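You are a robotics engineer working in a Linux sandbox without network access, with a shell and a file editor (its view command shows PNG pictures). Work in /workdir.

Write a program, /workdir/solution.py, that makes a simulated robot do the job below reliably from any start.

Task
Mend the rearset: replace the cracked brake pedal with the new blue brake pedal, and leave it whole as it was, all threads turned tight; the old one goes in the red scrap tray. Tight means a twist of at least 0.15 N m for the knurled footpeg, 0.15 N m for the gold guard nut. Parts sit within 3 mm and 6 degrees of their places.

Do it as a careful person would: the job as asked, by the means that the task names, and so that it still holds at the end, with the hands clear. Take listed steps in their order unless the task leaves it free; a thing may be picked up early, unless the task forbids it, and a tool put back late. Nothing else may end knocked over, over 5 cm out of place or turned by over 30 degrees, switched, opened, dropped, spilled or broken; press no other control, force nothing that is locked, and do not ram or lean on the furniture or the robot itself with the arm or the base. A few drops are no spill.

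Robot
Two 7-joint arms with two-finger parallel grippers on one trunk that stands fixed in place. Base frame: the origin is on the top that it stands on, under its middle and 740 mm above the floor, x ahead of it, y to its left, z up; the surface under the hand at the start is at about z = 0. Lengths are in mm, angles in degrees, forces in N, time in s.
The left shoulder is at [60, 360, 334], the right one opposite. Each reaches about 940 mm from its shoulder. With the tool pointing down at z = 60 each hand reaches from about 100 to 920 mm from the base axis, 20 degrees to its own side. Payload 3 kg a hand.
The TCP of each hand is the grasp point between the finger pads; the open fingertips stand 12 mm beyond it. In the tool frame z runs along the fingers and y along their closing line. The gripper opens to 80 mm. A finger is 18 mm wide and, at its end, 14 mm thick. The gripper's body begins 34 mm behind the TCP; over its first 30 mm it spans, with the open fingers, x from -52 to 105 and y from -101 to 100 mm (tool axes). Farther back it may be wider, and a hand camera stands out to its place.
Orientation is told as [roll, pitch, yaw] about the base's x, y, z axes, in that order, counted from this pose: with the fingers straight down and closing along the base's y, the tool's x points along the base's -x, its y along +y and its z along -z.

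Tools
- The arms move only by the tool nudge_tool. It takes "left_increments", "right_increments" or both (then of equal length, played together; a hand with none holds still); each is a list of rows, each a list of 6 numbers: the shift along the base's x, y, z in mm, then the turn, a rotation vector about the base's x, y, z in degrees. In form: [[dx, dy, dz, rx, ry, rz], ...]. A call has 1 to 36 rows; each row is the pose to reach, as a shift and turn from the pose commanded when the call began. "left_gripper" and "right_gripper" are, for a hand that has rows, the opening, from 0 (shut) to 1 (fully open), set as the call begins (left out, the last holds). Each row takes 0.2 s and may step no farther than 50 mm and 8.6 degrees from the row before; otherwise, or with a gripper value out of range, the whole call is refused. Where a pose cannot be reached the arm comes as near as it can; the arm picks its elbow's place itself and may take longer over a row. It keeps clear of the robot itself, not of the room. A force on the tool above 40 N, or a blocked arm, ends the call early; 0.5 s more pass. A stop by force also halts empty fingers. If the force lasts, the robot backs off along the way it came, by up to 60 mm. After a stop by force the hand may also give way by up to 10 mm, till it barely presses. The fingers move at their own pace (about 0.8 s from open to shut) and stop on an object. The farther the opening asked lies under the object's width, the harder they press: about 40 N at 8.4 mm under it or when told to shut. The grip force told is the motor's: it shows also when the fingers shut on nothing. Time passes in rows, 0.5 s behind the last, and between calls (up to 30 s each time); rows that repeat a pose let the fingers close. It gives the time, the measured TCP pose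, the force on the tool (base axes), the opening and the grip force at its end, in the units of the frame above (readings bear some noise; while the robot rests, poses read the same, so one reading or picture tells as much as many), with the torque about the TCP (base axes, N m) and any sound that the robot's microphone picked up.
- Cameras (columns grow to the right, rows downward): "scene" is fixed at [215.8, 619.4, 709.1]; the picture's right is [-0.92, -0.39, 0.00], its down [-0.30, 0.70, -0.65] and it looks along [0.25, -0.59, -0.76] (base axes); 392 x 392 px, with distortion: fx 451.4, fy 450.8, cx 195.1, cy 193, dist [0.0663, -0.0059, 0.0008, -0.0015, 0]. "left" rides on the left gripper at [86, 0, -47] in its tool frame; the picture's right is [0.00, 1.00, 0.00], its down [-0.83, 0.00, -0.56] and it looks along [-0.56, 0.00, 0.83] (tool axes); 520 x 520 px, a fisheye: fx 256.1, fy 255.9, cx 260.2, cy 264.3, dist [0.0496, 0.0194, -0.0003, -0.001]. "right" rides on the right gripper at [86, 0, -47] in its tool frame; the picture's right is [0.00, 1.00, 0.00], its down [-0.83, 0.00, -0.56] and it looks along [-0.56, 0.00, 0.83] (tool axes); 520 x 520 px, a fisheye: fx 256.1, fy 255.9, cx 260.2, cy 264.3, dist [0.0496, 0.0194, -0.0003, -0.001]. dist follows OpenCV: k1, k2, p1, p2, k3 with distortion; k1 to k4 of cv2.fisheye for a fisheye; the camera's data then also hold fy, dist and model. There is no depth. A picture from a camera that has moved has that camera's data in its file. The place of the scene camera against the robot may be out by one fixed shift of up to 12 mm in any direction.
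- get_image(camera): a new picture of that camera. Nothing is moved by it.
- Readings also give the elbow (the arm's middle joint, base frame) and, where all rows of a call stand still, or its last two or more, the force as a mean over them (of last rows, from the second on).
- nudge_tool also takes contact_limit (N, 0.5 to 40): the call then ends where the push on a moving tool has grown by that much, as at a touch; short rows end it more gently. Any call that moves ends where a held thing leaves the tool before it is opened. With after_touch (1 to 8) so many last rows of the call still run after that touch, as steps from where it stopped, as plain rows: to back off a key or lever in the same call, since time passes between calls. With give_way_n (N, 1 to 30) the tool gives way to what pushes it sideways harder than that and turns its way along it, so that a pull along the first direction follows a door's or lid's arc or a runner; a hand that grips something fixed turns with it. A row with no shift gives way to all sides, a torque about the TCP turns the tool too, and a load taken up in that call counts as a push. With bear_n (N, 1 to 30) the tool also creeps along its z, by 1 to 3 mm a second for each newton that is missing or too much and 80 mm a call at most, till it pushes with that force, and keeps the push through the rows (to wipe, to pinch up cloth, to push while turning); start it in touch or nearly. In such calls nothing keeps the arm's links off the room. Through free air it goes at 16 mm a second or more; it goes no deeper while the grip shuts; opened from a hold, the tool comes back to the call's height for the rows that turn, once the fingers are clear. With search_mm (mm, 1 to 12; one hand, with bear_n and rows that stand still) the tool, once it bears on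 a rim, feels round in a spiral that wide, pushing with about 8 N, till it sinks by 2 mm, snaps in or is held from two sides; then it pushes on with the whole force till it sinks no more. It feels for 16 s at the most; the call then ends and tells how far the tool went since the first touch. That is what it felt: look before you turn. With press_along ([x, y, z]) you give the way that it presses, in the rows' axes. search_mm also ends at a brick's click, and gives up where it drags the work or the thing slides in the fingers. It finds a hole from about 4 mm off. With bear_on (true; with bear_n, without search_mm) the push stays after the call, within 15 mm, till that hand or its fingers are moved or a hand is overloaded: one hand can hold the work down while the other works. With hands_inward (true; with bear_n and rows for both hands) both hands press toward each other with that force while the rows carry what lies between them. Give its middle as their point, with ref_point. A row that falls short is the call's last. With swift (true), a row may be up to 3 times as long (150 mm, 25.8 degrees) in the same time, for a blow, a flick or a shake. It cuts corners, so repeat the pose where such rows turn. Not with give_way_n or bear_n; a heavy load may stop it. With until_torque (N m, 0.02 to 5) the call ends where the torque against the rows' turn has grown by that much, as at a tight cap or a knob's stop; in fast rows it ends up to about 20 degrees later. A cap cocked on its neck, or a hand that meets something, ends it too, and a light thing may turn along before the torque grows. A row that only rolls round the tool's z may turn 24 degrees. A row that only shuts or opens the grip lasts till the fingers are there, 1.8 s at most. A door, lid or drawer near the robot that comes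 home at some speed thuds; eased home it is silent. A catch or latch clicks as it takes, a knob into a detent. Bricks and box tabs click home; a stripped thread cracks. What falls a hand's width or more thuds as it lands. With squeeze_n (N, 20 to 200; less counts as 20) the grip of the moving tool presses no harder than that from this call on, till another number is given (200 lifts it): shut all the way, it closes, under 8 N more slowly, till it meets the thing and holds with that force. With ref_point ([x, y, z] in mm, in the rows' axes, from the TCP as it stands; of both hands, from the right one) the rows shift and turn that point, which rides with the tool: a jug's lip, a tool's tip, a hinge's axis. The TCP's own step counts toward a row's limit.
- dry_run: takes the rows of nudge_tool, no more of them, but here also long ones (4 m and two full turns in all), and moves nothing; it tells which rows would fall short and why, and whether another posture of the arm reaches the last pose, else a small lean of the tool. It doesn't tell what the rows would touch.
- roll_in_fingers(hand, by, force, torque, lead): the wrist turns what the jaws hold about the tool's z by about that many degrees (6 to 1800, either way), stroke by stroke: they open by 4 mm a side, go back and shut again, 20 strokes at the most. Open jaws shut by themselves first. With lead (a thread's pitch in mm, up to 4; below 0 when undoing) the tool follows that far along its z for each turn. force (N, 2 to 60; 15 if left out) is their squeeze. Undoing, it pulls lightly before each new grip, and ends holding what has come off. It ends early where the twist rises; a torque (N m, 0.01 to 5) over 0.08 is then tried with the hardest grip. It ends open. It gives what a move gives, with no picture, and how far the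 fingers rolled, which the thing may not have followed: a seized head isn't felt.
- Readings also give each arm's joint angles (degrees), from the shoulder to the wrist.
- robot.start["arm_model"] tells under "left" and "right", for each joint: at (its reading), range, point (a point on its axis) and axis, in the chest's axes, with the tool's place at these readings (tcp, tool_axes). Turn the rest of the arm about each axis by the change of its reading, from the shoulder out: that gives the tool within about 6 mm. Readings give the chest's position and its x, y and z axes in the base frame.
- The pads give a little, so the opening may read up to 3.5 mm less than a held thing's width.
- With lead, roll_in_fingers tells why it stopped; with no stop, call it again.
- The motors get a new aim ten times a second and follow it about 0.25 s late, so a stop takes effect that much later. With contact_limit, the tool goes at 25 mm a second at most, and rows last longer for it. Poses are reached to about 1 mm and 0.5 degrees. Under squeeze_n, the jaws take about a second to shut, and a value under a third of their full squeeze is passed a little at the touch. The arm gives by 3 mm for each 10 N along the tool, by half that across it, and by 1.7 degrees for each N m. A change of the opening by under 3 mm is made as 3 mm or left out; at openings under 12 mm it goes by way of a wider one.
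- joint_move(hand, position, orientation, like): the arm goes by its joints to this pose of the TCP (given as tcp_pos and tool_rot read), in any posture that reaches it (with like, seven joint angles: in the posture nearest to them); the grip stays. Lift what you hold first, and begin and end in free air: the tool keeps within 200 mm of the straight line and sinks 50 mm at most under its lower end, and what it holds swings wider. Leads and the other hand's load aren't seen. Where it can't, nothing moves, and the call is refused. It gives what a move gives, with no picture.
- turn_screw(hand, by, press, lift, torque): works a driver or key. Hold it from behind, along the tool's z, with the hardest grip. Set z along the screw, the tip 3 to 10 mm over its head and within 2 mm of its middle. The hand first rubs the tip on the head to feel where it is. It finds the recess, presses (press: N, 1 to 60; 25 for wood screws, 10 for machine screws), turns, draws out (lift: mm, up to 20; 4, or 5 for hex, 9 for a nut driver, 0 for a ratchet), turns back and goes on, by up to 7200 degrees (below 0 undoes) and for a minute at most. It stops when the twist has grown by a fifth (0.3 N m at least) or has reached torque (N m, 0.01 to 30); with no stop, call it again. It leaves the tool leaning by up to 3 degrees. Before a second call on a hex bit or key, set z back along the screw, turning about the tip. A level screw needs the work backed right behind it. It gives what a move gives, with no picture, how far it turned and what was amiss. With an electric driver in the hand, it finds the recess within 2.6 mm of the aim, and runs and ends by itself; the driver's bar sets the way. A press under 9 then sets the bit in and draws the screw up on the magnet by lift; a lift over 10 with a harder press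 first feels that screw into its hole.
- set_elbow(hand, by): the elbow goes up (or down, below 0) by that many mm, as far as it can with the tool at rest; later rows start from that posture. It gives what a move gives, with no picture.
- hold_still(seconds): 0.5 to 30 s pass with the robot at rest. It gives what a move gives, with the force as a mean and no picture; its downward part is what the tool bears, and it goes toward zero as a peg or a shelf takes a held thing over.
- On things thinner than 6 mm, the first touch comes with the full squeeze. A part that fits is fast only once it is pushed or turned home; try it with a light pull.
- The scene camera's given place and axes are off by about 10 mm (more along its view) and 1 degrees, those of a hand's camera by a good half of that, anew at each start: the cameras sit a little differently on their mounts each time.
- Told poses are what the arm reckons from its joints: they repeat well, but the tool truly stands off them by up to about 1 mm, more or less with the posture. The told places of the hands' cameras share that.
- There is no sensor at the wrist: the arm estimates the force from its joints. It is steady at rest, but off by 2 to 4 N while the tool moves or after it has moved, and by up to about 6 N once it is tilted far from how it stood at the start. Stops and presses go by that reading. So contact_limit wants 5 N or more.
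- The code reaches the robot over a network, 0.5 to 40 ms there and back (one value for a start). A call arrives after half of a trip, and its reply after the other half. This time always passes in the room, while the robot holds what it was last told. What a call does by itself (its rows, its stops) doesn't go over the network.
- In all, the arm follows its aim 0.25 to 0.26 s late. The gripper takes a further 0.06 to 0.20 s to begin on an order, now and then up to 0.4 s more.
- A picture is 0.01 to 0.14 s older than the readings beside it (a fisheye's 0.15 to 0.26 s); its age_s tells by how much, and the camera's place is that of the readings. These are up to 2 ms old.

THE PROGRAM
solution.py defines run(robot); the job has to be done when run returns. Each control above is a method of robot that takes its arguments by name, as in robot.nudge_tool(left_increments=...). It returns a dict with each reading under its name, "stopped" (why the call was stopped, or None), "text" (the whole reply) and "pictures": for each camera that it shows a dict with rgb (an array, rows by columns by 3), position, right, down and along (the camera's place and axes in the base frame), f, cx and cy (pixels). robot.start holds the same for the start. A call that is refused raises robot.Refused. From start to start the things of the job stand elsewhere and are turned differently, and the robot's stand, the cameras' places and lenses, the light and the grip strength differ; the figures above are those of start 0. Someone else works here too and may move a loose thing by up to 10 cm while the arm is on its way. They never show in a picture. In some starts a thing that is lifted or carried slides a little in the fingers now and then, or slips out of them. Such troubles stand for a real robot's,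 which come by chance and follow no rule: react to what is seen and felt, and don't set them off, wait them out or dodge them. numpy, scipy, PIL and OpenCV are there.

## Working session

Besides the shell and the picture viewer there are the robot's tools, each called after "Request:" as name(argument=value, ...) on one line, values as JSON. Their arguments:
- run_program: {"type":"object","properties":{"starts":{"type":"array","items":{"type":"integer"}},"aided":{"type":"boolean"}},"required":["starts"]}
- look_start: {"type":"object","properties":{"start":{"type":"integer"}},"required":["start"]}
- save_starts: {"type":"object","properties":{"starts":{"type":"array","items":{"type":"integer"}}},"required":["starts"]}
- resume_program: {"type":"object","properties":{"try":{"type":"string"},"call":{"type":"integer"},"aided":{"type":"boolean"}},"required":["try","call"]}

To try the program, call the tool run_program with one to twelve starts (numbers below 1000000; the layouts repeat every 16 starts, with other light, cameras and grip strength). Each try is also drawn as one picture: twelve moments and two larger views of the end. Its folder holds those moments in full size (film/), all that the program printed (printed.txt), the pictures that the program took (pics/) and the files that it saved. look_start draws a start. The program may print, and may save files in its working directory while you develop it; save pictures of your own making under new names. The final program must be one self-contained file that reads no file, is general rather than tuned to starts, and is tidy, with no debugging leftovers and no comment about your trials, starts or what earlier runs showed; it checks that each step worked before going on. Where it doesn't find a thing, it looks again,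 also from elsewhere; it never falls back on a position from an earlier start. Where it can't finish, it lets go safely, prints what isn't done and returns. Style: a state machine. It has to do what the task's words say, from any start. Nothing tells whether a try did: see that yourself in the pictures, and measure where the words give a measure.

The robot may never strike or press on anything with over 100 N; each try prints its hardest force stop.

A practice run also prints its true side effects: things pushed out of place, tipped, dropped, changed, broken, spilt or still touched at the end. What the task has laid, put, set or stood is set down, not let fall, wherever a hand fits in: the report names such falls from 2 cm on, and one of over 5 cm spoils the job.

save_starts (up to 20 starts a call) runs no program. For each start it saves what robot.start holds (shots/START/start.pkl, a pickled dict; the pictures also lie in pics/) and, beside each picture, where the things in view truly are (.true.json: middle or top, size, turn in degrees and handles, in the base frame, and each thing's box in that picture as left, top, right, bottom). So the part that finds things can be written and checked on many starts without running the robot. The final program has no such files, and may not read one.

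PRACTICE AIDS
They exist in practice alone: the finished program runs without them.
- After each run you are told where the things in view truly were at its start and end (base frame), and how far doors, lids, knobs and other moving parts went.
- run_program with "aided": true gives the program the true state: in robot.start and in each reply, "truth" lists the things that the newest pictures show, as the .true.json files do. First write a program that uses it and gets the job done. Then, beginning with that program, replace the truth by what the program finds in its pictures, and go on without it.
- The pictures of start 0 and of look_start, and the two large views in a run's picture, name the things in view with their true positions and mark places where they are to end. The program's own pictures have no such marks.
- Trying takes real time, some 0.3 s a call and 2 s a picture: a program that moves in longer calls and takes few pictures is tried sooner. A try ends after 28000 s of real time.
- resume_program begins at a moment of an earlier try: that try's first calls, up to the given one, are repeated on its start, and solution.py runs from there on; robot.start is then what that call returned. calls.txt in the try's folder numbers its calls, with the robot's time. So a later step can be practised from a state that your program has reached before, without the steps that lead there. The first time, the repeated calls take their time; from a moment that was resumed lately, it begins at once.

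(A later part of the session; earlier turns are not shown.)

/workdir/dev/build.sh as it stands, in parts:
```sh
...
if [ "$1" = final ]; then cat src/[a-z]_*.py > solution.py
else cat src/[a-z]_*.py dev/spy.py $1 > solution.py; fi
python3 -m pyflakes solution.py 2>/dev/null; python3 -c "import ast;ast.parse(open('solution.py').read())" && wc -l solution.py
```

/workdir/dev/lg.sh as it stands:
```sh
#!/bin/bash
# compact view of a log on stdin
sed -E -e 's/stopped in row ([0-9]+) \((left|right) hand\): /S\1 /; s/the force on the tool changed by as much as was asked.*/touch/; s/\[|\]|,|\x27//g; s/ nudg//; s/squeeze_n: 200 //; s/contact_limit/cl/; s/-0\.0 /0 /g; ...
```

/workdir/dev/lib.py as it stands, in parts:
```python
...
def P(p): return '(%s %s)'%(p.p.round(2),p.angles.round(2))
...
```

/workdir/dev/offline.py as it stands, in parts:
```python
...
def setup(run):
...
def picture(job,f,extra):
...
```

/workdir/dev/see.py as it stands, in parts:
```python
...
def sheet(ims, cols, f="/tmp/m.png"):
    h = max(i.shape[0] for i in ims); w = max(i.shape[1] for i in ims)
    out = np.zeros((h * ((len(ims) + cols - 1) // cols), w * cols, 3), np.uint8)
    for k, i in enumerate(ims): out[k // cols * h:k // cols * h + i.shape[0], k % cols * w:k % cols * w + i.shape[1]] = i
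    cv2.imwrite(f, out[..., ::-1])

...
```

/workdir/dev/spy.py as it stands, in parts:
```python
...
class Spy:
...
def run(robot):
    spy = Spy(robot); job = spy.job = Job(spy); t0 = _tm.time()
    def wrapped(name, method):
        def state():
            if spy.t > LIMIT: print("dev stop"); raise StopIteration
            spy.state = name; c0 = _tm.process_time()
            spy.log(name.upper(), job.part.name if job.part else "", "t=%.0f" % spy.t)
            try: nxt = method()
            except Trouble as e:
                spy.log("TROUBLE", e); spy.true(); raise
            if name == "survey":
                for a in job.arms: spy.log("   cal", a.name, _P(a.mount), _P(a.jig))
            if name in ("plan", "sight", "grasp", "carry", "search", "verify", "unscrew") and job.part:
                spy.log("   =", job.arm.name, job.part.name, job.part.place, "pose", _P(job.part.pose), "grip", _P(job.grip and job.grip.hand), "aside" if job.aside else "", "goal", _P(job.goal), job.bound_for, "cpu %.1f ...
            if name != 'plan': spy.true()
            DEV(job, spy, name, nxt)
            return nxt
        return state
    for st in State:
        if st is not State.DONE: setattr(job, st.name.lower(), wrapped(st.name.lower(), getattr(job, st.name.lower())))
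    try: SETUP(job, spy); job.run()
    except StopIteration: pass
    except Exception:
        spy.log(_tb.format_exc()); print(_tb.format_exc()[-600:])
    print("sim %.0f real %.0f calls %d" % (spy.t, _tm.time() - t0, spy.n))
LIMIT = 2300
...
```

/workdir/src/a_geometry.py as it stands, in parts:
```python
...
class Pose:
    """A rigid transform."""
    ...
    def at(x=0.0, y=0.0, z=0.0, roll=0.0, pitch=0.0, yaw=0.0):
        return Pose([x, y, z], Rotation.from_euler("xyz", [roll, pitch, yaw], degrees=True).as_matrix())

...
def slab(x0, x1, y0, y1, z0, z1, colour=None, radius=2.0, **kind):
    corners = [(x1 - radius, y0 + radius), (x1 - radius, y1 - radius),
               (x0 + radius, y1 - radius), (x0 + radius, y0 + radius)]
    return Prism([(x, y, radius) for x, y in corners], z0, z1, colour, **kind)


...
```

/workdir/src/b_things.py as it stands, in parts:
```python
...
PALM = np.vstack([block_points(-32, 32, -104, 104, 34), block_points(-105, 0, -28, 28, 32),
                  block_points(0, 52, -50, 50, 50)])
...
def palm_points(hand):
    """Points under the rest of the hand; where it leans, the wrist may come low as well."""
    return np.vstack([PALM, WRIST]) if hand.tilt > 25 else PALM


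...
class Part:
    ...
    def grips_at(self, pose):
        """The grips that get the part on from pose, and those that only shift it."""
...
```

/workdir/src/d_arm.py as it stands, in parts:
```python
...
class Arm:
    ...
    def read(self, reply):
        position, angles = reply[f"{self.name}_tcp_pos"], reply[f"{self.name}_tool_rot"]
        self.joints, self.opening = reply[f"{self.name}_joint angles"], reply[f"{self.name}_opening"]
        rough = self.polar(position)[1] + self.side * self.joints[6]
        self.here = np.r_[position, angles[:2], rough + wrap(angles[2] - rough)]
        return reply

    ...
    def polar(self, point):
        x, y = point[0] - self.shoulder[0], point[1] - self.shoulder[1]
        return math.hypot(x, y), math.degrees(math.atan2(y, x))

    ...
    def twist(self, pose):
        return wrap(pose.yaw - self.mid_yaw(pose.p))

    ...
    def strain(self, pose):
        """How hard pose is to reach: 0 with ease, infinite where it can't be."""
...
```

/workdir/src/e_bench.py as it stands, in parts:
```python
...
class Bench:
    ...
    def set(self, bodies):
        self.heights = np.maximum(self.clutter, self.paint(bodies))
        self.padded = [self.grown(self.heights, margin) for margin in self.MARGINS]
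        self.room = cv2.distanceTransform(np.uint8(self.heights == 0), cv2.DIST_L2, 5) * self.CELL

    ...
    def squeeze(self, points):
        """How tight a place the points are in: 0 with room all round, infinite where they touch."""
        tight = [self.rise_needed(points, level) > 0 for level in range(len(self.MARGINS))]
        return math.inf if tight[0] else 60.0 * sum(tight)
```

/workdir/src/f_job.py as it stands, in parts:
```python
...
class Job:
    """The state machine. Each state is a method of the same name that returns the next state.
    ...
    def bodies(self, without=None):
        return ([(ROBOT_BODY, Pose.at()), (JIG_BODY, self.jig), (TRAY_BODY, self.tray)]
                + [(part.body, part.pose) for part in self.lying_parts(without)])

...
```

Request:
run_program(starts=[0,1,2,3,4,5,6,8], aided=true)

```text
start 0: the program ran to its end; ended at 512 s after 337 calls; force stops 0; side effects: none; picture: runs/021_start0/film.png
truly, at the start (base frame, mm): blue brake pedal middle [283.0, -316.0, 23.0], turned -67.0 degrees; heel guard middle [277.0, -8.0, 64.0], turned -100.0 degrees; knurled footpeg middle [241.0, -54.0, 87.0], turned -100.0 degrees; gold guard nut middle [299.0, 11.0, 66.0], turned -100.0 degrees; gold guard nut middle [296.0, -39.0, 66.0], turned -100.0 degrees; cracked brake pedal middle [230.0, -91.0, 53.0], turned -100.0 degrees; red scrap tray top [342.0, 172.0, 4.0], turned -100.0 degrees; awning degreaser can middle [714.0, 349.0, 107.0], turned -100.0 degrees; awning silicone spray can middle [545.0, -596.0, 107.0], turned -100.0 degrees; steel drip pan middle [542.0, 380.0, 10.0], turned -100.0 degrees; rearset leaflet middle [573.0, -127.0, 133.0], turned -107.0 degrees; awning copper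 paste tin middle [426.0, -580.0, 34.0], turned -100.0 degrees; red scrap tray middle [342.0, 172.0, 15.0], turned -100.0 degrees
truly, at the end (base frame, mm): blue brake pedal middle [283.0, -316.0, 23.0], turned -67.0 degrees; heel guard middle [277.0, -8.0, 64.0], turned -100.0 degrees; knurled footpeg middle [356.0, 81.0, 12.0], turned 80.0 degrees; gold guard nut middle [299.0, 11.0, 66.0], turned -100.0 degrees; gold guard nut middle [296.0, -39.0, 66.0], turned -100.0 degrees; cracked brake pedal middle [230.0, -91.0, 53.0], turned -100.0 degrees; red scrap tray top [342.0, 175.0, 4.0], turned -101.0 degrees; awning silicone spray can middle [545.0, -596.0, 107.0], turned -100.0 degrees; awning copper paste tin middle [426.0, -580.0, 34.0], turned -100.0 degrees; steel drip pan middle [373.0, -565.0, 10.0], turned -100.0 degrees
y:1412: UserWarning: Gimbal lock detected. Setting third angle to zero since it is not possible to uniquely determine all angles.
  poses={p.name: (_P(p.pose), p.place) for p in j.parts}, pic={k: v for k, v in r["pictures"][kw["camera"]].items() if k != "rgb"}))
plan: no hand can bring the footpeg to the table
plan: no hand can bring the footpeg to the table
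plan: no hand can bring the footpeg to the table
plan: no hand can bring the footpeg to the table
plan: no hand can bring the footpeg to the table
plan: no hand can bring the footpeg to the table
plan: no hand can bring the footpeg to the table
plan: no hand can bring the footpeg to the table
plan: no hand can bring the footpeg to the table
plan: no hand can bring the footpeg to the table
plan: no hand can bring the footpeg to the table
plan: no hand can bring the footpeg to the table
plan: no hand can bring the footpeg to the table
plan: no hand can bring the footpeg to the table
plan: no hand can bring the footpeg to the table
plan: no hand can bring the footpeg to the table
plan: no hand can bring the footpeg to the table
plan: no hand can bring the footpeg to the table
plan: no hand can bring the footpeg to the table
plan: no hand can bring the footpeg to the table
plan: no hand can bring the footpeg to the table
plan: no hand can bring the footpeg to the table
plan: no hand can bring the footpeg to the table
plan: no hand can bring the footpeg to the table
plan: no hand can bring the footpeg to the table
plan: no hand can bring the footpeg to the table
plan: no hand can bring the footpeg to the table
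Not done: footpeg to the table, footpeg to the table, footpeg to the table, footpeg to the table, footpeg to the table, footpeg to the table, footpeg to the table, footpeg to the table, footpeg to the table, footpeg to the table, footpeg to the table, footpeg to the table, footpeg to the table, footpeg to the table, footpeg to the table, footpeg to the table, footpeg to the table, footpeg to the table, footpeg to the table, footpeg to the table, footpeg to the table, footpeg to the table, footpeg to the table, footpeg to the table, footpeg to the table, footpeg to the table, footpeg to the table, footpeg to the table, footpeg to the table, footpeg to the table, guard nut 1 to the table, guard nut 2 to the table, heel guard to the table, cracked pedal to the tray, blue pedal to the jig, heel guard to the jig, guard nut 2 to the jig, guard nut 1 to the jig, footpeg to the jig
sim 512 real 497 calls 337

start 1: the program ran to its end; ended at 486 s after 329 calls; force stops 0; side effects: none; picture: runs/021_start1/film.png
truly, at the start (base frame, mm): blue brake pedal middle [152.0, -222.0, 23.0], turned 4.0 degrees; heel guard middle [262.0, 86.0, 64.0], turned -98.0 degrees; knurled footpeg middle [228.0, 39.0, 87.0], turned -98.0 degrees; gold guard nut middle [284.0, 106.0, 66.0], turned -98.0 degrees; gold guard nut middle [283.0, 56.0, 66.0], turned -98.0 degrees; cracked brake pedal middle [219.0, 1.0, 53.0], turned -98.0 degrees; red scrap tray top [320.0, 269.0, 4.0], turned -98.0 degrees; awning degreaser can middle [685.0, 461.0, 107.0], turned -98.0 degrees; steel drip pan middle [511.0, 485.0, 10.0], turned -98.0 degrees; rearset leaflet middle [584.0, 71.0, 133.0], turned -96.0 degrees; awning silicone spray can middle [555.0, -490.0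, 107.0], turned -98.0 degrees; red scrap tray middle [320.0, 269.0, 15.0], turned -98.0 degrees; awning copper paste tin middle [435.0, -479.0, 34.0], turned -98.0 degrees
truly, at the end (base frame, mm): blue brake pedal middle [152.0, -222.0, 23.0], turned 4.0 degrees; heel guard middle [262.0, 86.0, 64.0], turned -98.0 degrees; knurled footpeg middle [301.0, -128.0, 12.0], turned 121.0 degrees; gold guard nut middle [284.0, 106.0, 66.0], turned -98.0 degrees; gold guard nut middle [283.0, 56.0, 66.0], turned -98.0 degrees; cracked brake pedal middle [218.0, 1.0, 52.0], turned -98.0 degrees; red scrap tray top [320.0, 269.0, 4.0], turned -98.0 degrees; awning silicone spray can middle [555.0, -490.0, 107.0], turned -98.0 degrees; awning copper paste tin middle [435.0, -479.0, 34.0], turned -98.0 degrees; awning degreaser can middle [685.0, 461.0, 107.0], turned -98.0 degrees
g third angle to zero since it is not possible to uniquely determine all angles.
  poses={p.name: (_P(p.pose), p.place) for p in j.parts}, pic={k: v for k, v in r["pictures"][kw["camera"]].items() if k != "rgb"}))
plan: no hand can bring the footpeg to the table
plan: no hand can bring the footpeg to the table
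plan: no hand can bring the footpeg to the table
plan: no hand can bring the footpeg to the table
plan: no hand can bring the footpeg to the table
plan: no hand can bring the footpeg to the table
plan: no hand can bring the footpeg to the table
plan: no hand can bring the footpeg to the table
plan: no hand can bring the footpeg to the table
plan: no hand can bring the footpeg to the table
plan: no hand can bring the footpeg to the table
plan: no hand can bring the footpeg to the table
plan: no hand can bring the footpeg to the table
plan: no hand can bring the footpeg to the table
plan: no hand can bring the footpeg to the table
plan: no hand can bring the footpeg to the table
plan: no hand can bring the footpeg to the table
plan: no hand can bring the footpeg to the table
plan: no hand can bring the footpeg to the table
plan: no hand can bring the footpeg to the table
plan: no hand can bring the footpeg to the table
plan: no hand can bring the footpeg to the table
plan: no hand can bring the footpeg to the table
plan: no hand can bring the footpeg to the table
plan: no hand can bring the footpeg to the table
plan: no hand can bring the footpeg to the table
plan: no hand can bring the footpeg to the table
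plan: no hand can bring the footpeg to the table
Not done: footpeg to the table, footpeg to the table, footpeg to the table, footpeg to the table, footpeg to the table, footpeg to the table, footpeg to the table, footpeg to the table, footpeg to the table, footpeg to the table, footpeg to the table, footpeg to the table, footpeg to the table, footpeg to the table, footpeg to the table, footpeg to the table, footpeg to the table, footpeg to the table, footpeg to the table, footpeg to the table, footpeg to the table, footpeg to the table, footpeg to the table, footpeg to the table, footpeg to the table, footpeg to the table, footpeg to the table, footpeg to the table, footpeg to the table, footpeg to the table, guard nut 1 to the table, guard nut 2 to the table, heel guard to the table, cracked pedal to the tray, blue pedal to the jig, heel guard to the jig, guard nut 2 to the jig, guard nut 1 to the jig, footpeg to the jig
sim 486 real 462 calls 329

start 2: the program ran to its end; ended at 808 s after 495 calls; force stops 0; side effects: none; picture: runs/021_start2/film.png
truly, at the start (base frame, mm): blue brake pedal middle [314.0, -302.0, 23.0], turned 114.0 degrees; heel guard middle [286.0, 1.0, 64.0], turned -85.0 degrees; knurled footpeg middle [263.0, -52.0, 87.0], turned -85.0 degrees; gold guard nut middle [302.0, 26.0, 66.0], turned -85.0 degrees; gold guard nut middle [313.0, -23.0, 66.0], turned -85.0 degrees; cracked brake pedal middle [262.0, -91.0, 53.0], turned -85.0 degrees; red scrap tray top [301.0, 193.0, 4.0], turned -85.0 degrees; awning silicone spray can middle [700.0, -494.0, 107.0], turned -85.0 degrees; rearset leaflet middle [606.0, 44.0, 133.0], turned -76.0 degrees; awning degreaser can middle [613.0, 462.0, 107.0], turned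 -85.0 degrees; awning copper paste tin middle [581.0, -510.0, 34.0], turned -85.0 degrees; steel drip pan middle [526.0, -510.0, 10.0], turned -85.0 degrees
truly, at the end (base frame, mm): blue brake pedal middle [314.0, -302.0, 23.0], turned 114.0 degrees; heel guard middle [321.0, -68.0, 52.0], turned -37.0 degrees; knurled footpeg middle [420.0, -90.0, 40.0], turned 16.0 degrees; gold guard nut middle [400.0, -250.0, 8.0], turned -67.0 degrees; gold guard nut middle [418.0, -185.0, 8.0], turned -19.0 degrees; cracked brake pedal middle [262.0, -91.0, 52.0], turned -85.0 degrees; red scrap tray top [301.0, 193.0, 4.0], turned -85.0 degrees; awning degreaser can middle [613.0, 462.0, 107.0], turned -85.0 degrees; awning copper paste tin middle [581.0, -510.0, 34.0], turned -85.0 degrees; awning silicone spray can middle [700.0, -494.0, 107.0], turned -85.0 degrees
DROP guard nut 2 table
carry: -
DROP heel guard table
carry: -
plan: no hand can bring the heel guard to the table
plan: no hand can bring the heel guard to the table
plan: no hand can bring the heel guard to the table
plan: no hand can bring the heel guard to the table
plan: no hand can bring the heel guard to the table
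plan: no hand can bring the heel guard to the table
grasp: the fingers met something above the heel guard
plan: no hand can bring the heel guard to the table
plan: no hand can bring the heel guard to the table
plan: no hand can bring the heel guard to the table
plan: no hand can bring the heel guard to the table
plan: no hand can bring the heel guard to the table
plan: no hand can bring the heel guard to the table
plan: no hand can bring the heel guard to the table
plan: no hand can bring the heel guard to the table
plan: no hand can bring the heel guard to the table
plan: no hand can bring the heel guard to the table
plan: no hand can bring the heel guard to the table
plan: no hand can bring the heel guard to the table
plan: no hand can bring the heel guard to the table
plan: no hand can bring the heel guard to the table
plan: no hand can bring the heel guard to the table
plan: no hand can bring the heel guard to the table
plan: no hand can bring the heel guard to the table
plan: no hand can bring the heel guard to the table
plan: no hand can bring the heel guard to the table
Not done: heel guard to the table, heel guard to the table, heel guard to the table, heel guard to the table, heel guard to the table, heel guard to the table, heel guard to the table, heel guard to the table, heel guard to the table, heel guard to the table, heel guard to the table, heel guard to the table, heel guard to the table, heel guard to the table, heel guard to the table, heel guard to the table, heel guard to the table, heel guard to the table, heel guard to the table, heel guard to the table, heel guard to the table, heel guard to the table, heel guard to the table, heel guard to the table, heel guard to the table, heel guard to the table, heel guard to the table, heel guard to the table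, cracked pedal to the tray, blue pedal to the jig, heel guard to the jig, guard nut 2 to the jig, guard nut 1 to the jig, footpeg to the jig
sim 808 real 817 calls 495

start 3: the program ran to its end; ended at 995 s after 611 calls; force stops 0; side effects: none; picture: runs/021_start3/film.png
truly, at the start (base frame, mm): blue brake pedal middle [338.0, -277.0, 23.0], turned -127.0 degrees; heel guard middle [267.0, -5.0, 64.0], turned -91.0 degrees; knurled footpeg middle [239.0, -56.0, 87.0], turned -91.0 degrees; gold guard nut middle [286.0, 17.0, 66.0], turned -91.0 degrees; gold guard nut middle [291.0, -33.0, 66.0], turned -91.0 degrees; cracked brake pedal middle [234.0, -94.0, 53.0], turned -91.0 degrees; red scrap tray top [302.0, 183.0, 4.0], turned -91.0 degrees; rearset leaflet middle [548.0, 3.0, 133.0], turned -87.0 degrees; awning silicone spray can middle [627.0, -542.0, 107.0], turned -91.0 degrees; awning copper paste tin middle [507.0, -545.0, 34.0], turned -91.0 degrees; awning degreaser can middle [641.0, 418.0, 107.0], turned -91.0 degrees; steel drip pan middle [452.0, -539.0, 10.0], turned -91.0 degrees
truly, at the end (base frame, mm): blue brake pedal middle [234.0, -95.0, 52.0], turned -91.0 degrees; heel guard middle [395.0, -114.0, 5.0], turned -100.0 degrees; knurled footpeg middle [438.0, -56.0, 32.0], turned 28.0 degrees; gold guard nut middle [320.0, -210.0, 8.0], turned -82.0 degrees; gold guard nut middle [352.0, -223.0, 8.0], turned -44.0 degrees; cracked brake pedal middle [302.0, 184.0, 27.0], turned 0.0 degrees; red scrap tray top [302.0, 183.0, 4.0], turned -91.0 degrees; awning silicone spray can middle [627.0, -542.0, 107.0], turned -91.0 degrees; awning copper paste tin middle [507.0, -545.0, 34.0], turned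 -91.0 degrees; steel drip pan middle [452.0, -539.0, 10.0], turned -91.0 degrees
DROP footpeg table
carry: -
DROP guard nut 2 table
carry: -
carry: the left arm stopped in row 7 (left hand): the held thing left the tool
grasp: the left arm can't reach its aim
grasp: the left arm can't reach its aim
grasp: the left arm can't reach its aim
DROP heel guard jig
carry: -
plan: no hand can bring the heel guard to the table
plan: no hand can bring the heel guard to the table
plan: no hand can bring the heel guard to the table
plan: no hand can bring the heel guard to the table
plan: no hand can bring the heel guard to the table
plan: no hand can bring the heel guard to the table
plan: no hand can bring the heel guard to the table
plan: no hand can bring the heel guard to the table
plan: no hand can bring the heel guard to the table
plan: no hand can bring the heel guard to the table
plan: no hand can bring the heel guard to the table
plan: no hand can bring the heel guard to the table
plan: no hand can bring the heel guard to the table
plan: no hand can bring the heel guard to the table
plan: no hand can bring the heel guard to the table
plan: no hand can bring the heel guard to the table
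plan: no hand can bring the heel guard to the table
plan: no hand can bring the heel guard to the table
plan: no hand can bring the heel guard to the table
Not done: heel guard to the table, heel guard to the table, heel guard to the table, heel guard to the table, heel guard to the table, heel guard to the table, heel guard to the table, heel guard to the table, heel guard to the table, heel guard to the table, heel guard to the table, heel guard to the table, heel guard to the table, heel guard to the table, heel guard to the table, heel guard to the table, heel guard to the table, heel guard to the table, heel guard to the table, heel guard to the jig, guard nut 2 to the jig, guard nut 1 to the jig, footpeg to the jig
sim 995 real 951 calls 611

start 4: the program ran to its end; ended at 489 s after 328 calls; force stops 0; side effects: none; picture: runs/021_start4/film.png
truly, at the start (base frame, mm): blue brake pedal middle [417.0, -222.0, 23.0], turned -100.0 degrees; heel guard middle [270.0, -49.0, 64.0], turned -81.0 degrees; knurled footpeg middle [252.0, -103.0, 87.0], turned -81.0 degrees; gold guard nut middle [285.0, -23.0, 66.0], turned -81.0 degrees; gold guard nut middle [299.0, -71.0, 66.0], turned -81.0 degrees; cracked brake pedal middle [254.0, -142.0, 53.0], turned -81.0 degrees; red scrap tray top [271.0, 143.0, 4.0], turned -81.0 degrees; awning copper paste tin middle [603.0, -536.0, 34.0], turned -81.0 degrees; awning silicone spray can middle [720.0, -512.0, 107.0], turned -81.0 degrees; steel drip pan middle [548.0, -541.0, 10.0], turned -81.0 degrees; awning degreaser can middle [562.0, 435.0, 107.0], turned -81.0 degrees; rearset leaflet middle [613.0, -118.0, 133.0], turned -78.0 degrees
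truly, at the end (base frame, mm): blue brake pedal middle [417.0, -222.0, 23.0], turned -100.0 degrees; heel guard middle [270.0, -49.0, 64.0], turned -81.0 degrees; knurled footpeg middle [408.0, -103.0, 12.0], turned 95.0 degrees; gold guard nut middle [285.0, -23.0, 66.0], turned -81.0 degrees; gold guard nut middle [299.0, -71.0, 66.0], turned -81.0 degrees; cracked brake pedal middle [253.0, -143.0, 52.0], turned -81.0 degrees; red scrap tray top [271.0, 143.0, 4.0], turned -81.0 degrees; awning degreaser can middle [562.0, 435.0, 107.0], turned -81.0 degrees; awning copper paste tin middle [603.0, -536.0, 34.0], turned -81.0 degrees; awning silicone spray can middle [720.0, -512.0, 107.0], turned -81.0 degrees; steel drip pan middle [548.0, -541.0, 10.0], turned -81.0 degrees
g third angle to zero since it is not possible to uniquely determine all angles.
  poses={p.name: (_P(p.pose), p.place) for p in j.parts}, pic={k: v for k, v in r["pictures"][kw["camera"]].items() if k != "rgb"}))
plan: no hand can bring the footpeg to the table
plan: no hand can bring the footpeg to the table
plan: no hand can bring the footpeg to the table
plan: no hand can bring the footpeg to the table
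plan: no hand can bring the footpeg to the table
plan: no hand can bring the footpeg to the table
plan: no hand can bring the footpeg to the table
plan: no hand can bring the footpeg to the table
plan: no hand can bring the footpeg to the table
plan: no hand can bring the footpeg to the table
plan: no hand can bring the footpeg to the table
plan: no hand can bring the footpeg to the table
plan: no hand can bring the footpeg to the table
plan: no hand can bring the footpeg to the table
plan: no hand can bring the footpeg to the table
plan: no hand can bring the footpeg to the table
plan: no hand can bring the footpeg to the table
plan: no hand can bring the footpeg to the table
plan: no hand can bring the footpeg to the table
plan: no hand can bring the footpeg to the table
plan: no hand can bring the footpeg to the table
plan: no hand can bring the footpeg to the table
plan: no hand can bring the footpeg to the table
plan: no hand can bring the footpeg to the table
plan: no hand can bring the footpeg to the table
plan: no hand can bring the footpeg to the table
plan: no hand can bring the footpeg to the table
plan: no hand can bring the footpeg to the table
Not done: footpeg to the table, footpeg to the table, footpeg to the table, footpeg to the table, footpeg to the table, footpeg to the table, footpeg to the table, footpeg to the table, footpeg to the table, footpeg to the table, footpeg to the table, footpeg to the table, footpeg to the table, footpeg to the table, footpeg to the table, footpeg to the table, footpeg to the table, footpeg to the table, footpeg to the table, footpeg to the table, footpeg to the table, footpeg to the table, footpeg to the table, footpeg to the table, footpeg to the table, footpeg to the table, footpeg to the table, footpeg to the table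, footpeg to the table, footpeg to the table, guard nut 1 to the table, guard nut 2 to the table, heel guard to the table, cracked pedal to the tray, blue pedal to the jig, heel guard to the jig, guard nut 2 to the jig, guard nut 1 to the jig, footpeg to the jig
sim 489 real 448 calls 328

start 5: the program ran to its end; ended at 545 s after 370 calls; force stops 0; side effects: none; picture: runs/021_start5/film.png
truly, at the start (base frame, mm): blue brake pedal middle [359.0, -304.0, 23.0], turned 156.0 degrees; heel guard middle [252.0, 73.0, 64.0], turned -92.0 degrees; knurled footpeg middle [222.0, 23.0, 87.0], turned -92.0 degrees; gold guard nut middle [271.0, 95.0, 66.0], turned -92.0 degrees; gold guard nut middle [275.0, 45.0, 66.0], turned -92.0 degrees; cracked brake pedal middle [217.0, -15.0, 53.0], turned -92.0 degrees; red scrap tray top [291.0, 261.0, 4.0], turned -92.0 degrees; rearset leaflet middle [563.0, 24.0, 133.0], turned -104.0 degrees; awning degreaser can middle [635.0, 488.0, 107.0], turned -92.0 degrees; awning silicone spray can middle [599.0, -472.0, 107.0], turned -92.0 degrees; red scrap tray middle [291.0, 261.0, 15.0], turned -92.0 degrees
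truly, at the end (base frame, mm): blue brake pedal middle [359.0, -304.0, 23.0], turned 156.0 degrees; heel guard middle [252.0, 73.0, 64.0], turned -92.0 degrees; knurled footpeg middle [393.0, 58.0, 12.0], turned -97.0 degrees; gold guard nut middle [271.0, 95.0, 66.0], turned -92.0 degrees; gold guard nut middle [275.0, 45.0, 66.0], turned -92.0 degrees; cracked brake pedal middle [217.0, -15.0, 53.0], turned -92.0 degrees; red scrap tray top [291.0, 261.0, 4.0], turned -92.0 degrees; awning silicone spray can middle [599.0, -472.0, 107.0], turned -92.0 degrees; awning degreaser can middle [635.0, 488.0, 107.0], turned -92.0 degrees; awning copper paste tin middle [479.0, -472.0, 34.0], turned -92.0 degrees; steel drip pan middle [460.0, 494.0, 10.0], turned -92.0 degrees
g third angle to zero since it is not possible to uniquely determine all angles.
  poses={p.name: (_P(p.pose), p.place) for p in j.parts}, pic={k: v for k, v in r["pictures"][kw["camera"]].items() if k != "rgb"}))
plan: no hand can bring the footpeg to the table
plan: no hand can bring the footpeg to the table
plan: no hand can bring the footpeg to the table
plan: no hand can bring the footpeg to the table
plan: no hand can bring the footpeg to the table
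plan: no hand can bring the footpeg to the table
plan: no hand can bring the footpeg to the table
plan: no hand can bring the footpeg to the table
plan: no hand can bring the footpeg to the table
plan: no hand can bring the footpeg to the table
plan: no hand can bring the footpeg to the table
plan: no hand can bring the footpeg to the table
plan: no hand can bring the footpeg to the table
plan: no hand can bring the footpeg to the table
plan: no hand can bring the footpeg to the table
plan: no hand can bring the footpeg to the table
plan: no hand can bring the footpeg to the table
plan: no hand can bring the footpeg to the table
plan: no hand can bring the footpeg to the table
plan: no hand can bring the footpeg to the table
plan: no hand can bring the footpeg to the table
plan: no hand can bring the footpeg to the table
plan: no hand can bring the footpeg to the table
plan: no hand can bring the footpeg to the table
plan: no hand can bring the footpeg to the table
plan: no hand can bring the footpeg to the table
plan: no hand can bring the footpeg to the table
plan: no hand can bring the footpeg to the table
Not done: footpeg to the table, footpeg to the table, footpeg to the table, footpeg to the table, footpeg to the table, footpeg to the table, footpeg to the table, footpeg to the table, footpeg to the table, footpeg to the table, footpeg to the table, footpeg to the table, footpeg to the table, footpeg to the table, footpeg to the table, footpeg to the table, footpeg to the table, footpeg to the table, footpeg to the table, footpeg to the table, footpeg to the table, footpeg to the table, footpeg to the table, footpeg to the table, footpeg to the table, footpeg to the table, footpeg to the table, footpeg to the table, footpeg to the table, footpeg to the table, guard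 nut 1 to the table, guard nut 2 to the table, heel guard to the table, cracked pedal to the tray, blue pedal to the jig, heel guard to the jig, guard nut 2 to the jig, guard nut 1 to the jig, footpeg to the jig
sim 545 real 519 calls 370

start 6: the program ran to its end; ended at 1327 s after 661 calls; force stops 0; side effects: none; picture: runs/021_start6/film.png
truly, at the start (base frame, mm): blue brake pedal middle [306.0, -228.0, 23.0], turned -139.0 degrees; heel guard middle [255.0, 32.0, 64.0], turned -82.0 degrees; knurled footpeg middle [235.0, -22.0, 87.0], turned -82.0 degrees; gold guard nut middle [270.0, 57.0, 66.0], turned -82.0 degrees; gold guard nut middle [283.0, 9.0, 66.0], turned -82.0 degrees; cracked brake pedal middle [236.0, -61.0, 53.0], turned -82.0 degrees; red scrap tray top [260.0, 224.0, 4.0], turned -82.0 degrees; awning silicone spray can middle [695.0, -441.0, 107.0], turned -82.0 degrees; rearset leaflet middle [580.0, -72.0, 133.0], turned -84.0 degrees; awning copper paste tin middle [577.0, -463.0, 34.0], turned -82.0 degrees; steel drip pan middle [521.0, -466.0, 10.0], turned -82.0 degrees; awning degreaser can middle [557.0, 509.0, 107.0], turned -82.0 degrees; red scrap tray middle [260.0, 224.0, 15.0], turned -82.0 degrees
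truly, at the end (base frame, mm): blue brake pedal middle [236.0, -62.0, 52.0], turned -81.0 degrees; heel guard middle [255.0, 33.0, 64.0], turned -82.0 degrees; knurled footpeg middle [380.0, 49.0, 40.0], turned 21.0 degrees; gold guard nut middle [400.0, -110.0, 8.0], turned 173.0 degrees; gold guard nut middle [355.0, -49.0, 8.0], turned -70.0 degrees; cracked brake pedal middle [261.0, 224.0, 27.0], turned -171.0 degrees; red scrap tray top [260.0, 224.0, 4.0], turned -82.0 degrees; awning degreaser can middle [557.0, 509.0, 107.0], turned -82.0 degrees; steel drip pan middle [384.0, 484.0, 10.0], turned -82.0 degrees; awning copper paste tin middle [577.0, -463.0, 34.0], turned -82.0 degrees
DROP guard nut 2 table
carry: -
DROP blue pedal jig
carry: -
grasp: the fingers met something above the guard nut 2
grasp: the fingers met something above the guard nut 2
grasp: the fingers met something above the guard nut 2
grasp: the fingers met something above the guard nut 2
grasp: the fingers met something above the guard nut 2
grasp: the fingers met something above the guard nut 2
grasp: the fingers met something above the guard nut 2
grasp: the fingers met something above the guard nut 2
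grasp: the fingers met something above the guard nut 2
grasp: the fingers met something above the guard nut 2
grasp: the fingers met something above the guard nut 2
grasp: the fingers met something above the guard nut 2
grasp: the fingers met something above the guard nut 2
grasp: the fingers met something above the guard nut 2
grasp: the fingers met something above the guard nut 2
grasp: the fingers met something above the guard nut 2
grasp: the fingers met something above the guard nut 2
grasp: the fingers met something above the guard nut 2
grasp: the fingers met something above the guard nut 2
grasp: the fingers met something above the guard nut 2
grasp: the fingers met something above the guard nut 2
grasp: the fingers met something above the guard nut 2
grasp: the fingers met something above the guard nut 2
grasp: the fingers met something above the guard nut 2
Not done: guard nut 2 to the jig, guard nut 1 to the jig, footpeg to the jig
sim 1328 real 1129 calls 661

start 8: the program ran to its end; ended at 564 s after 355 calls; force stops 0; side effects: none; picture: runs/021_start8/film.png
truly, at the start (base frame, mm): blue brake pedal middle [402.0, -293.0, 23.0], turned 145.0 degrees; heel guard middle [279.0, -35.0, 64.0], turned -85.0 degrees; knurled footpeg middle [256.0, -89.0, 87.0], turned -85.0 degrees; gold guard nut middle [295.0, -11.0, 66.0], turned -85.0 degrees; gold guard nut middle [305.0, -60.0, 66.0], turned -85.0 degrees; cracked brake pedal middle [255.0, -127.0, 53.0], turned -85.0 degrees; red scrap tray top [293.0, 156.0, 4.0], turned -85.0 degrees; rearset leaflet middle [615.0, -43.0, 133.0], turned -84.0 degrees; awning silicone spray can middle [694.0, -530.0, 107.0], turned -85.0 degrees; awning copper paste tin middle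 [575.0, -546.0, 34.0], turned -85.0 degrees; awning degreaser can middle [604.0, 426.0, 107.0], turned -85.0 degrees; steel drip pan middle [520.0, -546.0, 10.0], turned -85.0 degrees; red scrap tray middle [293.0, 156.0, 15.0], turned -85.0 degrees
truly, at the end (base frame, mm): blue brake pedal middle [402.0, -293.0, 23.0], turned 145.0 degrees; heel guard middle [279.0, -35.0, 64.0], turned -85.0 degrees; knurled footpeg middle [226.0, -204.0, 33.0], turned 178.0 degrees; gold guard nut middle [295.0, -11.0, 66.0], turned -85.0 degrees; gold guard nut middle [305.0, -60.0, 66.0], turned -85.0 degrees; cracked brake pedal middle [255.0, -128.0, 52.0], turned -84.0 degrees; red scrap tray top [293.0, 156.0, 4.0], turned -85.0 degrees; awning silicone spray can middle [694.0, -530.0, 107.0], turned -85.0 degrees; awning copper paste tin middle [575.0, -546.0, 34.0], turned -85.0 degrees; steel drip pan middle [520.0, -546.0, 10.0], turned -85.0 degrees
DROP footpeg table
carry: -
plan: no hand can bring the footpeg to the table
plan: no hand can bring the footpeg to the table
plan: no hand can bring the footpeg to the table
plan: no hand can bring the footpeg to the table
plan: no hand can bring the footpeg to the table
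plan: no hand can bring the footpeg to the table
plan: no hand can bring the footpeg to the table
plan: no hand can bring the footpeg to the table
plan: no hand can bring the footpeg to the table
plan: no hand can bring the footpeg to the table
plan: no hand can bring the footpeg to the table
plan: no hand can bring the footpeg to the table
plan: no hand can bring the footpeg to the table
plan: no hand can bring the footpeg to the table
plan: no hand can bring the footpeg to the table
plan: no hand can bring the footpeg to the table
plan: no hand can bring the footpeg to the table
plan: no hand can bring the footpeg to the table
plan: no hand can bring the footpeg to the table
plan: no hand can bring the footpeg to the table
plan: no hand can bring the footpeg to the table
plan: no hand can bring the footpeg to the table
plan: no hand can bring the footpeg to the table
plan: no hand can bring the footpeg to the table
plan: no hand can bring the footpeg to the table
plan: no hand can bring the footpeg to the table
plan: no hand can bring the footpeg to the table
plan: no hand can bring the footpeg to the table
plan: no hand can bring the footpeg to the table
Not done: footpeg to the table, footpeg to the table, footpeg to the table, footpeg to the table, footpeg to the table, footpeg to the table, footpeg to the table, footpeg to the table, footpeg to the table, footpeg to the table, footpeg to the table, footpeg to the table, footpeg to the table, footpeg to the table, footpeg to the table, footpeg to the table, footpeg to the table, footpeg to the table, footpeg to the table, footpeg to the table, footpeg to the table, footpeg to the table, footpeg to the table, footpeg to the table, footpeg to the table, footpeg to the table, footpeg to the table, footpeg to the table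, footpeg to the table, footpeg to the table, guard nut 1 to the table, guard nut 2 to the table, heel guard to the table, cracked pedal to the tray, blue pedal to the jig, heel guard to the jig, guard nut 2 to the jig, guard nut 1 to the jig, footpeg to the jig
sim 564 real 574 calls 355
```

```bash
cd /workdir && python3 - <<'E'
s=open('dev/spy.py').read()
s=s.replace('''    spy = Spy(robot); job = spy.job = Job(spy); t0 = _tm.time()
''','''    global print
    import builtins, warnings, collections; warnings.simplefilter("ignore")
    spy = Spy(robot); job = spy.job = Job(spy); t0 = _tm.time(); said = collections.Counter()
    def print(*a): said[" ".join(map(str, a))[-600:] if "Traceback" in str(a) or "Error" in str(a) else " ".join(map(str, a))[:70]] += 1
''').replace('''    print("sim %.0f real %.0f calls %d" % (spy.t, _tm.time() - t0, spy.n))''','''    builtins.print(" | ".join(k + (" x%d" % n if n > 1 else "") for k, n in said.items() if k != "carry: -").replace("the ", "")[:900])''')
open('dev/spy.py','w').write(s)
E
for s in 0 1 2 3 4 5 6 8; do echo "== $s"; awk '/^DROP/||/held thing left/{print; n=0; f=1} f&&/^SEARCH/{g=1} g&&/^   = /{print; getline; print; g=0; f=0}' runs/021_start$s/log.txt | grep -v "^  [0-9]" | sed 's/ grip .*//; s/inhand.*//' | dev/lg.sh 150; done
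```

```text
== 0
DROP (footpeg table) 368. -40. 140. 0. 0. -0. jig -36. 123. 140.
 = left footpeg astray pose 395.03 71.37 10.49 -56.23 -78.31 44.71
 T footpeg 356 81 12 80 tilt 90 -5 30 
== 1
DROP (footpeg table) 251. 51. 139. 0. 0. 215. jig -15. 21. 139.
 = right footpeg astray pose 335.04 -106.55 12.3 149.2 90 0
 T footpeg 301 -128 12 121 tilt 90 -5 30 
== 2
DROP (guard nut 2 table) 418. -185. 96. 0. 0. 3. jig 146. 142. 96.
 = left guard nut 2 table pose 417.62 -184.9 0 0 0 -6.37
 T nut 400 -250 8 -67 tilt 0 0 15 
DROP (heel guard table) 302. -49. 111. 0. -0. -73. jig 0. 39. 111.
 = left heel guard astray pose 293.16 -69.75 45.66 22.99 35.17 -22.65
 T heel 320 -60 53 -23 tilt 41 10 97 
== 3
DROP (footpeg table) 400. -50. 141. 0. 0. 0. jig -8. 161. 141.
 = left footpeg table pose 399.56 -50.09 0 0 0 64.82
 T footpeg 399 -50 40 14 tilt 0 0 80 
DROP (guard nut 2 table) 353. -216. 96. 0. 0. -26. jig 158. 117. 96.
 = left guard nut 2 table pose 353.31 -215.99 0 0 0 -8.06
 T nut 320 -210 8 -82 tilt 0 0 15 
TROUBLE the left arm S7 the held thing left the tool
 = left heel guard astray pose 330.4 -193.35 14.46 -6.82 -7.37 -67.87
 T heel 358 -195 22 -68 tilt 10 3 41 
DROP (heel guard jig) 285. -22. 141. -0. 0. 74. jig -35. 46. 141.
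 = right heel guard astray pose 371.98 -93.02 7.84 11.62 -6.64 -112.01
 T heel 395 -114 5 -100 tilt 166 -14 23 
== 4
DROP (footpeg table) 285. -90. 140. 0. -0. -2. jig -8. 34. 140.
 = left footpeg astray pose 449.41 -99.78 12.3 175.22 90 0
 T footpeg 408 -103 12 95 tilt 90 -5 30 
== 5
DROP (footpeg table) 312. 58. 139. 0. -0. 215. jig -37. 88. 139.
 = right footpeg astray pose 353.21 62.76 12.3 6.45 90 0
 T footpeg 393 58 12 -97 tilt 90 -5 30 
== 6
DROP (guard nut 2 table) 355. -49. 96. -0. -0. 132. jig 44. 114. 96.
 = right guard nut 2 table pose 354.94 -48.91 0 0 0 19.05
 T nut 400 -110 8 173 tilt 0 0 15 
DROP (blue pedal jig) 285. -115. 96. 0. -0. -118. jig 98. 36. 96.
 = left blue pedal astray pose 287.4 -109.81 22.7 2.18 9.89 -110.28
 T blue 268 -147 39 -110 tilt 10 -1 78 
== 8
DROP (footpeg table) 286. -93. 141. 0. -0. -1. jig 7. 30. 141.
 = left footpeg astray pose 253.8 -185.56 54.11 -170.68 55.64 43.5
 T footpeg 226 -204 33 178 tilt 125 -4 70 
```

```bash
cd /workdir && cat > /tmp/t.py <<'E'
__name__='x'
exec(open('/workdir/dev/offline.py').read())
import warnings; warnings.simplefilter('ignore')
for run,pose in (('021_start4',(449.41,-99.78,12.3,175.22,90,0)),('021_start1',(335.04,-106.55,12.3,149.2,90,0)),('021_start5',(353.21,62.76,12.3,6.45,90,0))):
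    f,job=setup(run); part=job.footpeg; part.pose=Pose.at(*pose); part.place='astray'
    job.bench.set(job.bodies(without=part))
    g,s=part.grips_at(part.pose); print(run,len(g),len(s))
    for gr in g+s:
        hand=part.pose*gr.hand
        print('  ',P(hand),'stance',P(gr.stance),P(gr.stance*gr.hand),[(round(a.strain(hand),0) if a.strain(hand)<1e9 else 'inf',round(a.polar(hand([0,0,200]))[0]),round(a.twist(hand))) for a in job.arms],job.bench.squeeze(hand(palm_points(hand))),hand(palm_points(hand))[:,2].min().round(1))
E
python3 /tmp/t.py
```

```text
021_start4 2 2
   ([ 387.63 -104.95   16.15] [   0.     45.   -175.22]) stance ([0.   0.   0.22] [-0. -1.  0.]) ([-4.93  0.   62.14] [  0. -46.  -0.]) [('inf', 307, 102), (0, 512, -75)] inf 14.7
   ([ 387.63 -104.95   15.91] [  -0.     50.   -175.22]) stance ([0. 0. 0.] [-0.  0.  0.]) ([-3.61  0.   62.  ] [  0. -40.   0.]) [('inf', 299, 102), (0, 509, -75)] inf 8.2
   ([ 387.63 -104.95   13.3 ] [   0.      0.   -175.22]) stance ([ 0.   0.  12.5] [175.22  90.     0.  ]) ([-61.78  -5.17  13.5 ] [   0.      0.   -175.22]) [(2.0, 415, 102), (0, 569, -75)] inf 45.3
   ([ 387.63 -104.95   13.3 ] [0.   0.   4.78]) stance ([ 0.   0.  12.5] [175.22  90.     0.  ]) ([-61.78  -5.17  13.5 ] [0.   0.   4.78]) [(0, 415, -78), (5.0, 569, 105)] inf 45.3
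021_start1 2 2
   ([ 281.78 -138.3    16.15] [   0.    45.  -149.2]) stance ([0.   0.   0.22] [-0.  1.  0.]) ([-2.77  0.   62.28] [ -0. -44.  -0.]) [('inf', 180, 121), ('inf', 579, -38)] inf 14.7
   ([ 281.78 -138.3    15.91] [   0.    50.  -149.2]) stance ([0. 0. 0.] [0. 0. 0.]) ([-3.61  0.   62.  ] [  0. -40.  -0.]) [('inf', 169, 121), ('inf', 584, -38)] inf 8.2
   ([ 281.78 -138.3    13.3 ] [   0.     0.  -149.2]) stance ([ 0.   0.  12.5] [149.2  90.    0. ]) ([-53.26 -31.75  13.5 ] [   0.     0.  -149.2]) [('inf', 314, 121), (0, 545, -38)] inf 45.3
   ([ 281.78 -138.3    13.3 ] [ 0.   0.  30.8]) stance ([ 0.   0.  12.5] [149.2  90.    0. ]) ([-53.26 -31.75  13.5 ] [ 0.   0.  30.8]) [('inf', 314, -59), (42.0, 545, 142)] inf 45.3
021_start5 2 2
   ([414.82  55.8   16.15] [-0.   45.   -6.45]) stance ([0.   0.   0.22] [ 0. -1.  0.]) ([-4.93  0.   62.14] [ -0. -46.   0.]) [(91.0, 637, -101), (122.0, 590, 79)] inf 14.7
   ([414.82  55.8   15.91] [-0.   50.   -6.45]) stance ([0. 0. 0.] [0. 0. 0.]) ([-3.61 -0.   62.  ] [  0. -40.   0.]) [(99.0, 645, -101), (133.0, 600, 79)] inf 8.2
   ([414.82  55.8   13.3 ] [ 0.    0.   -6.45]) stance ([ 0.   0.  12.5] [ 6.45 90.    0.  ]) ([61.61 -6.96 13.5 ] [ 0.    0.   -6.45]) [(1.0, 547, -101), (0, 467, 79)] inf 45.3
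   ([414.82  55.8   13.3 ] [  0.     0.   173.55]) stance ([ 0.   0.  12.5] [ 6.45 90.    0.  ]) ([61.61 -6.96 13.5 ] [  0.     0.   173.55]) [(0, 547, 79), (1.0, 467, -101)] inf 45.3
```

```bash
cd /workdir && cat > /tmp/t.py <<'E'
__name__='x'
exec(open('/workdir/dev/offline.py').read())
import warnings; warnings.simplefilter('ignore')
ims=[]
for run,pose in (('021_start4',(449.41,-99.78,12.3,175.22,90,0)),('021_start1',(335.04,-106.55,12.3,149.2,90,0)),('021_start5',(353.21,62.76,12.3,6.45,90,0))):
    f,job=setup(run); part=job.footpeg; part.pose=Pose.at(*pose); part.place='astray'
    g,s=part.grips_at(part.pose)
    for gr in s:
        hand=part.pose*gr.hand; f.paths+=list(hand(PALM)[::2])
    ims.append(picture(job,f,[([slab(-t['size'][0]/2,t['size'][0]/2,-t['size'][1]/2,t['size'][1]/2,0,1)],Pose.at(*t['centre'][:2],yaw=t['yaw']),(255,0,0)) for t in f.things]))
sheet(ims,2)
E
python3 /tmp/t.py; ls runs/021_start4/film
```

```text
00_0s.png
01_25s.png
02_52s.png
03_75s.png
04_98s.png
05_126s.png
06_161s.png
07_207s.png
08_261s.png
09_326s.png
10_403s.png
11_489s.png
```

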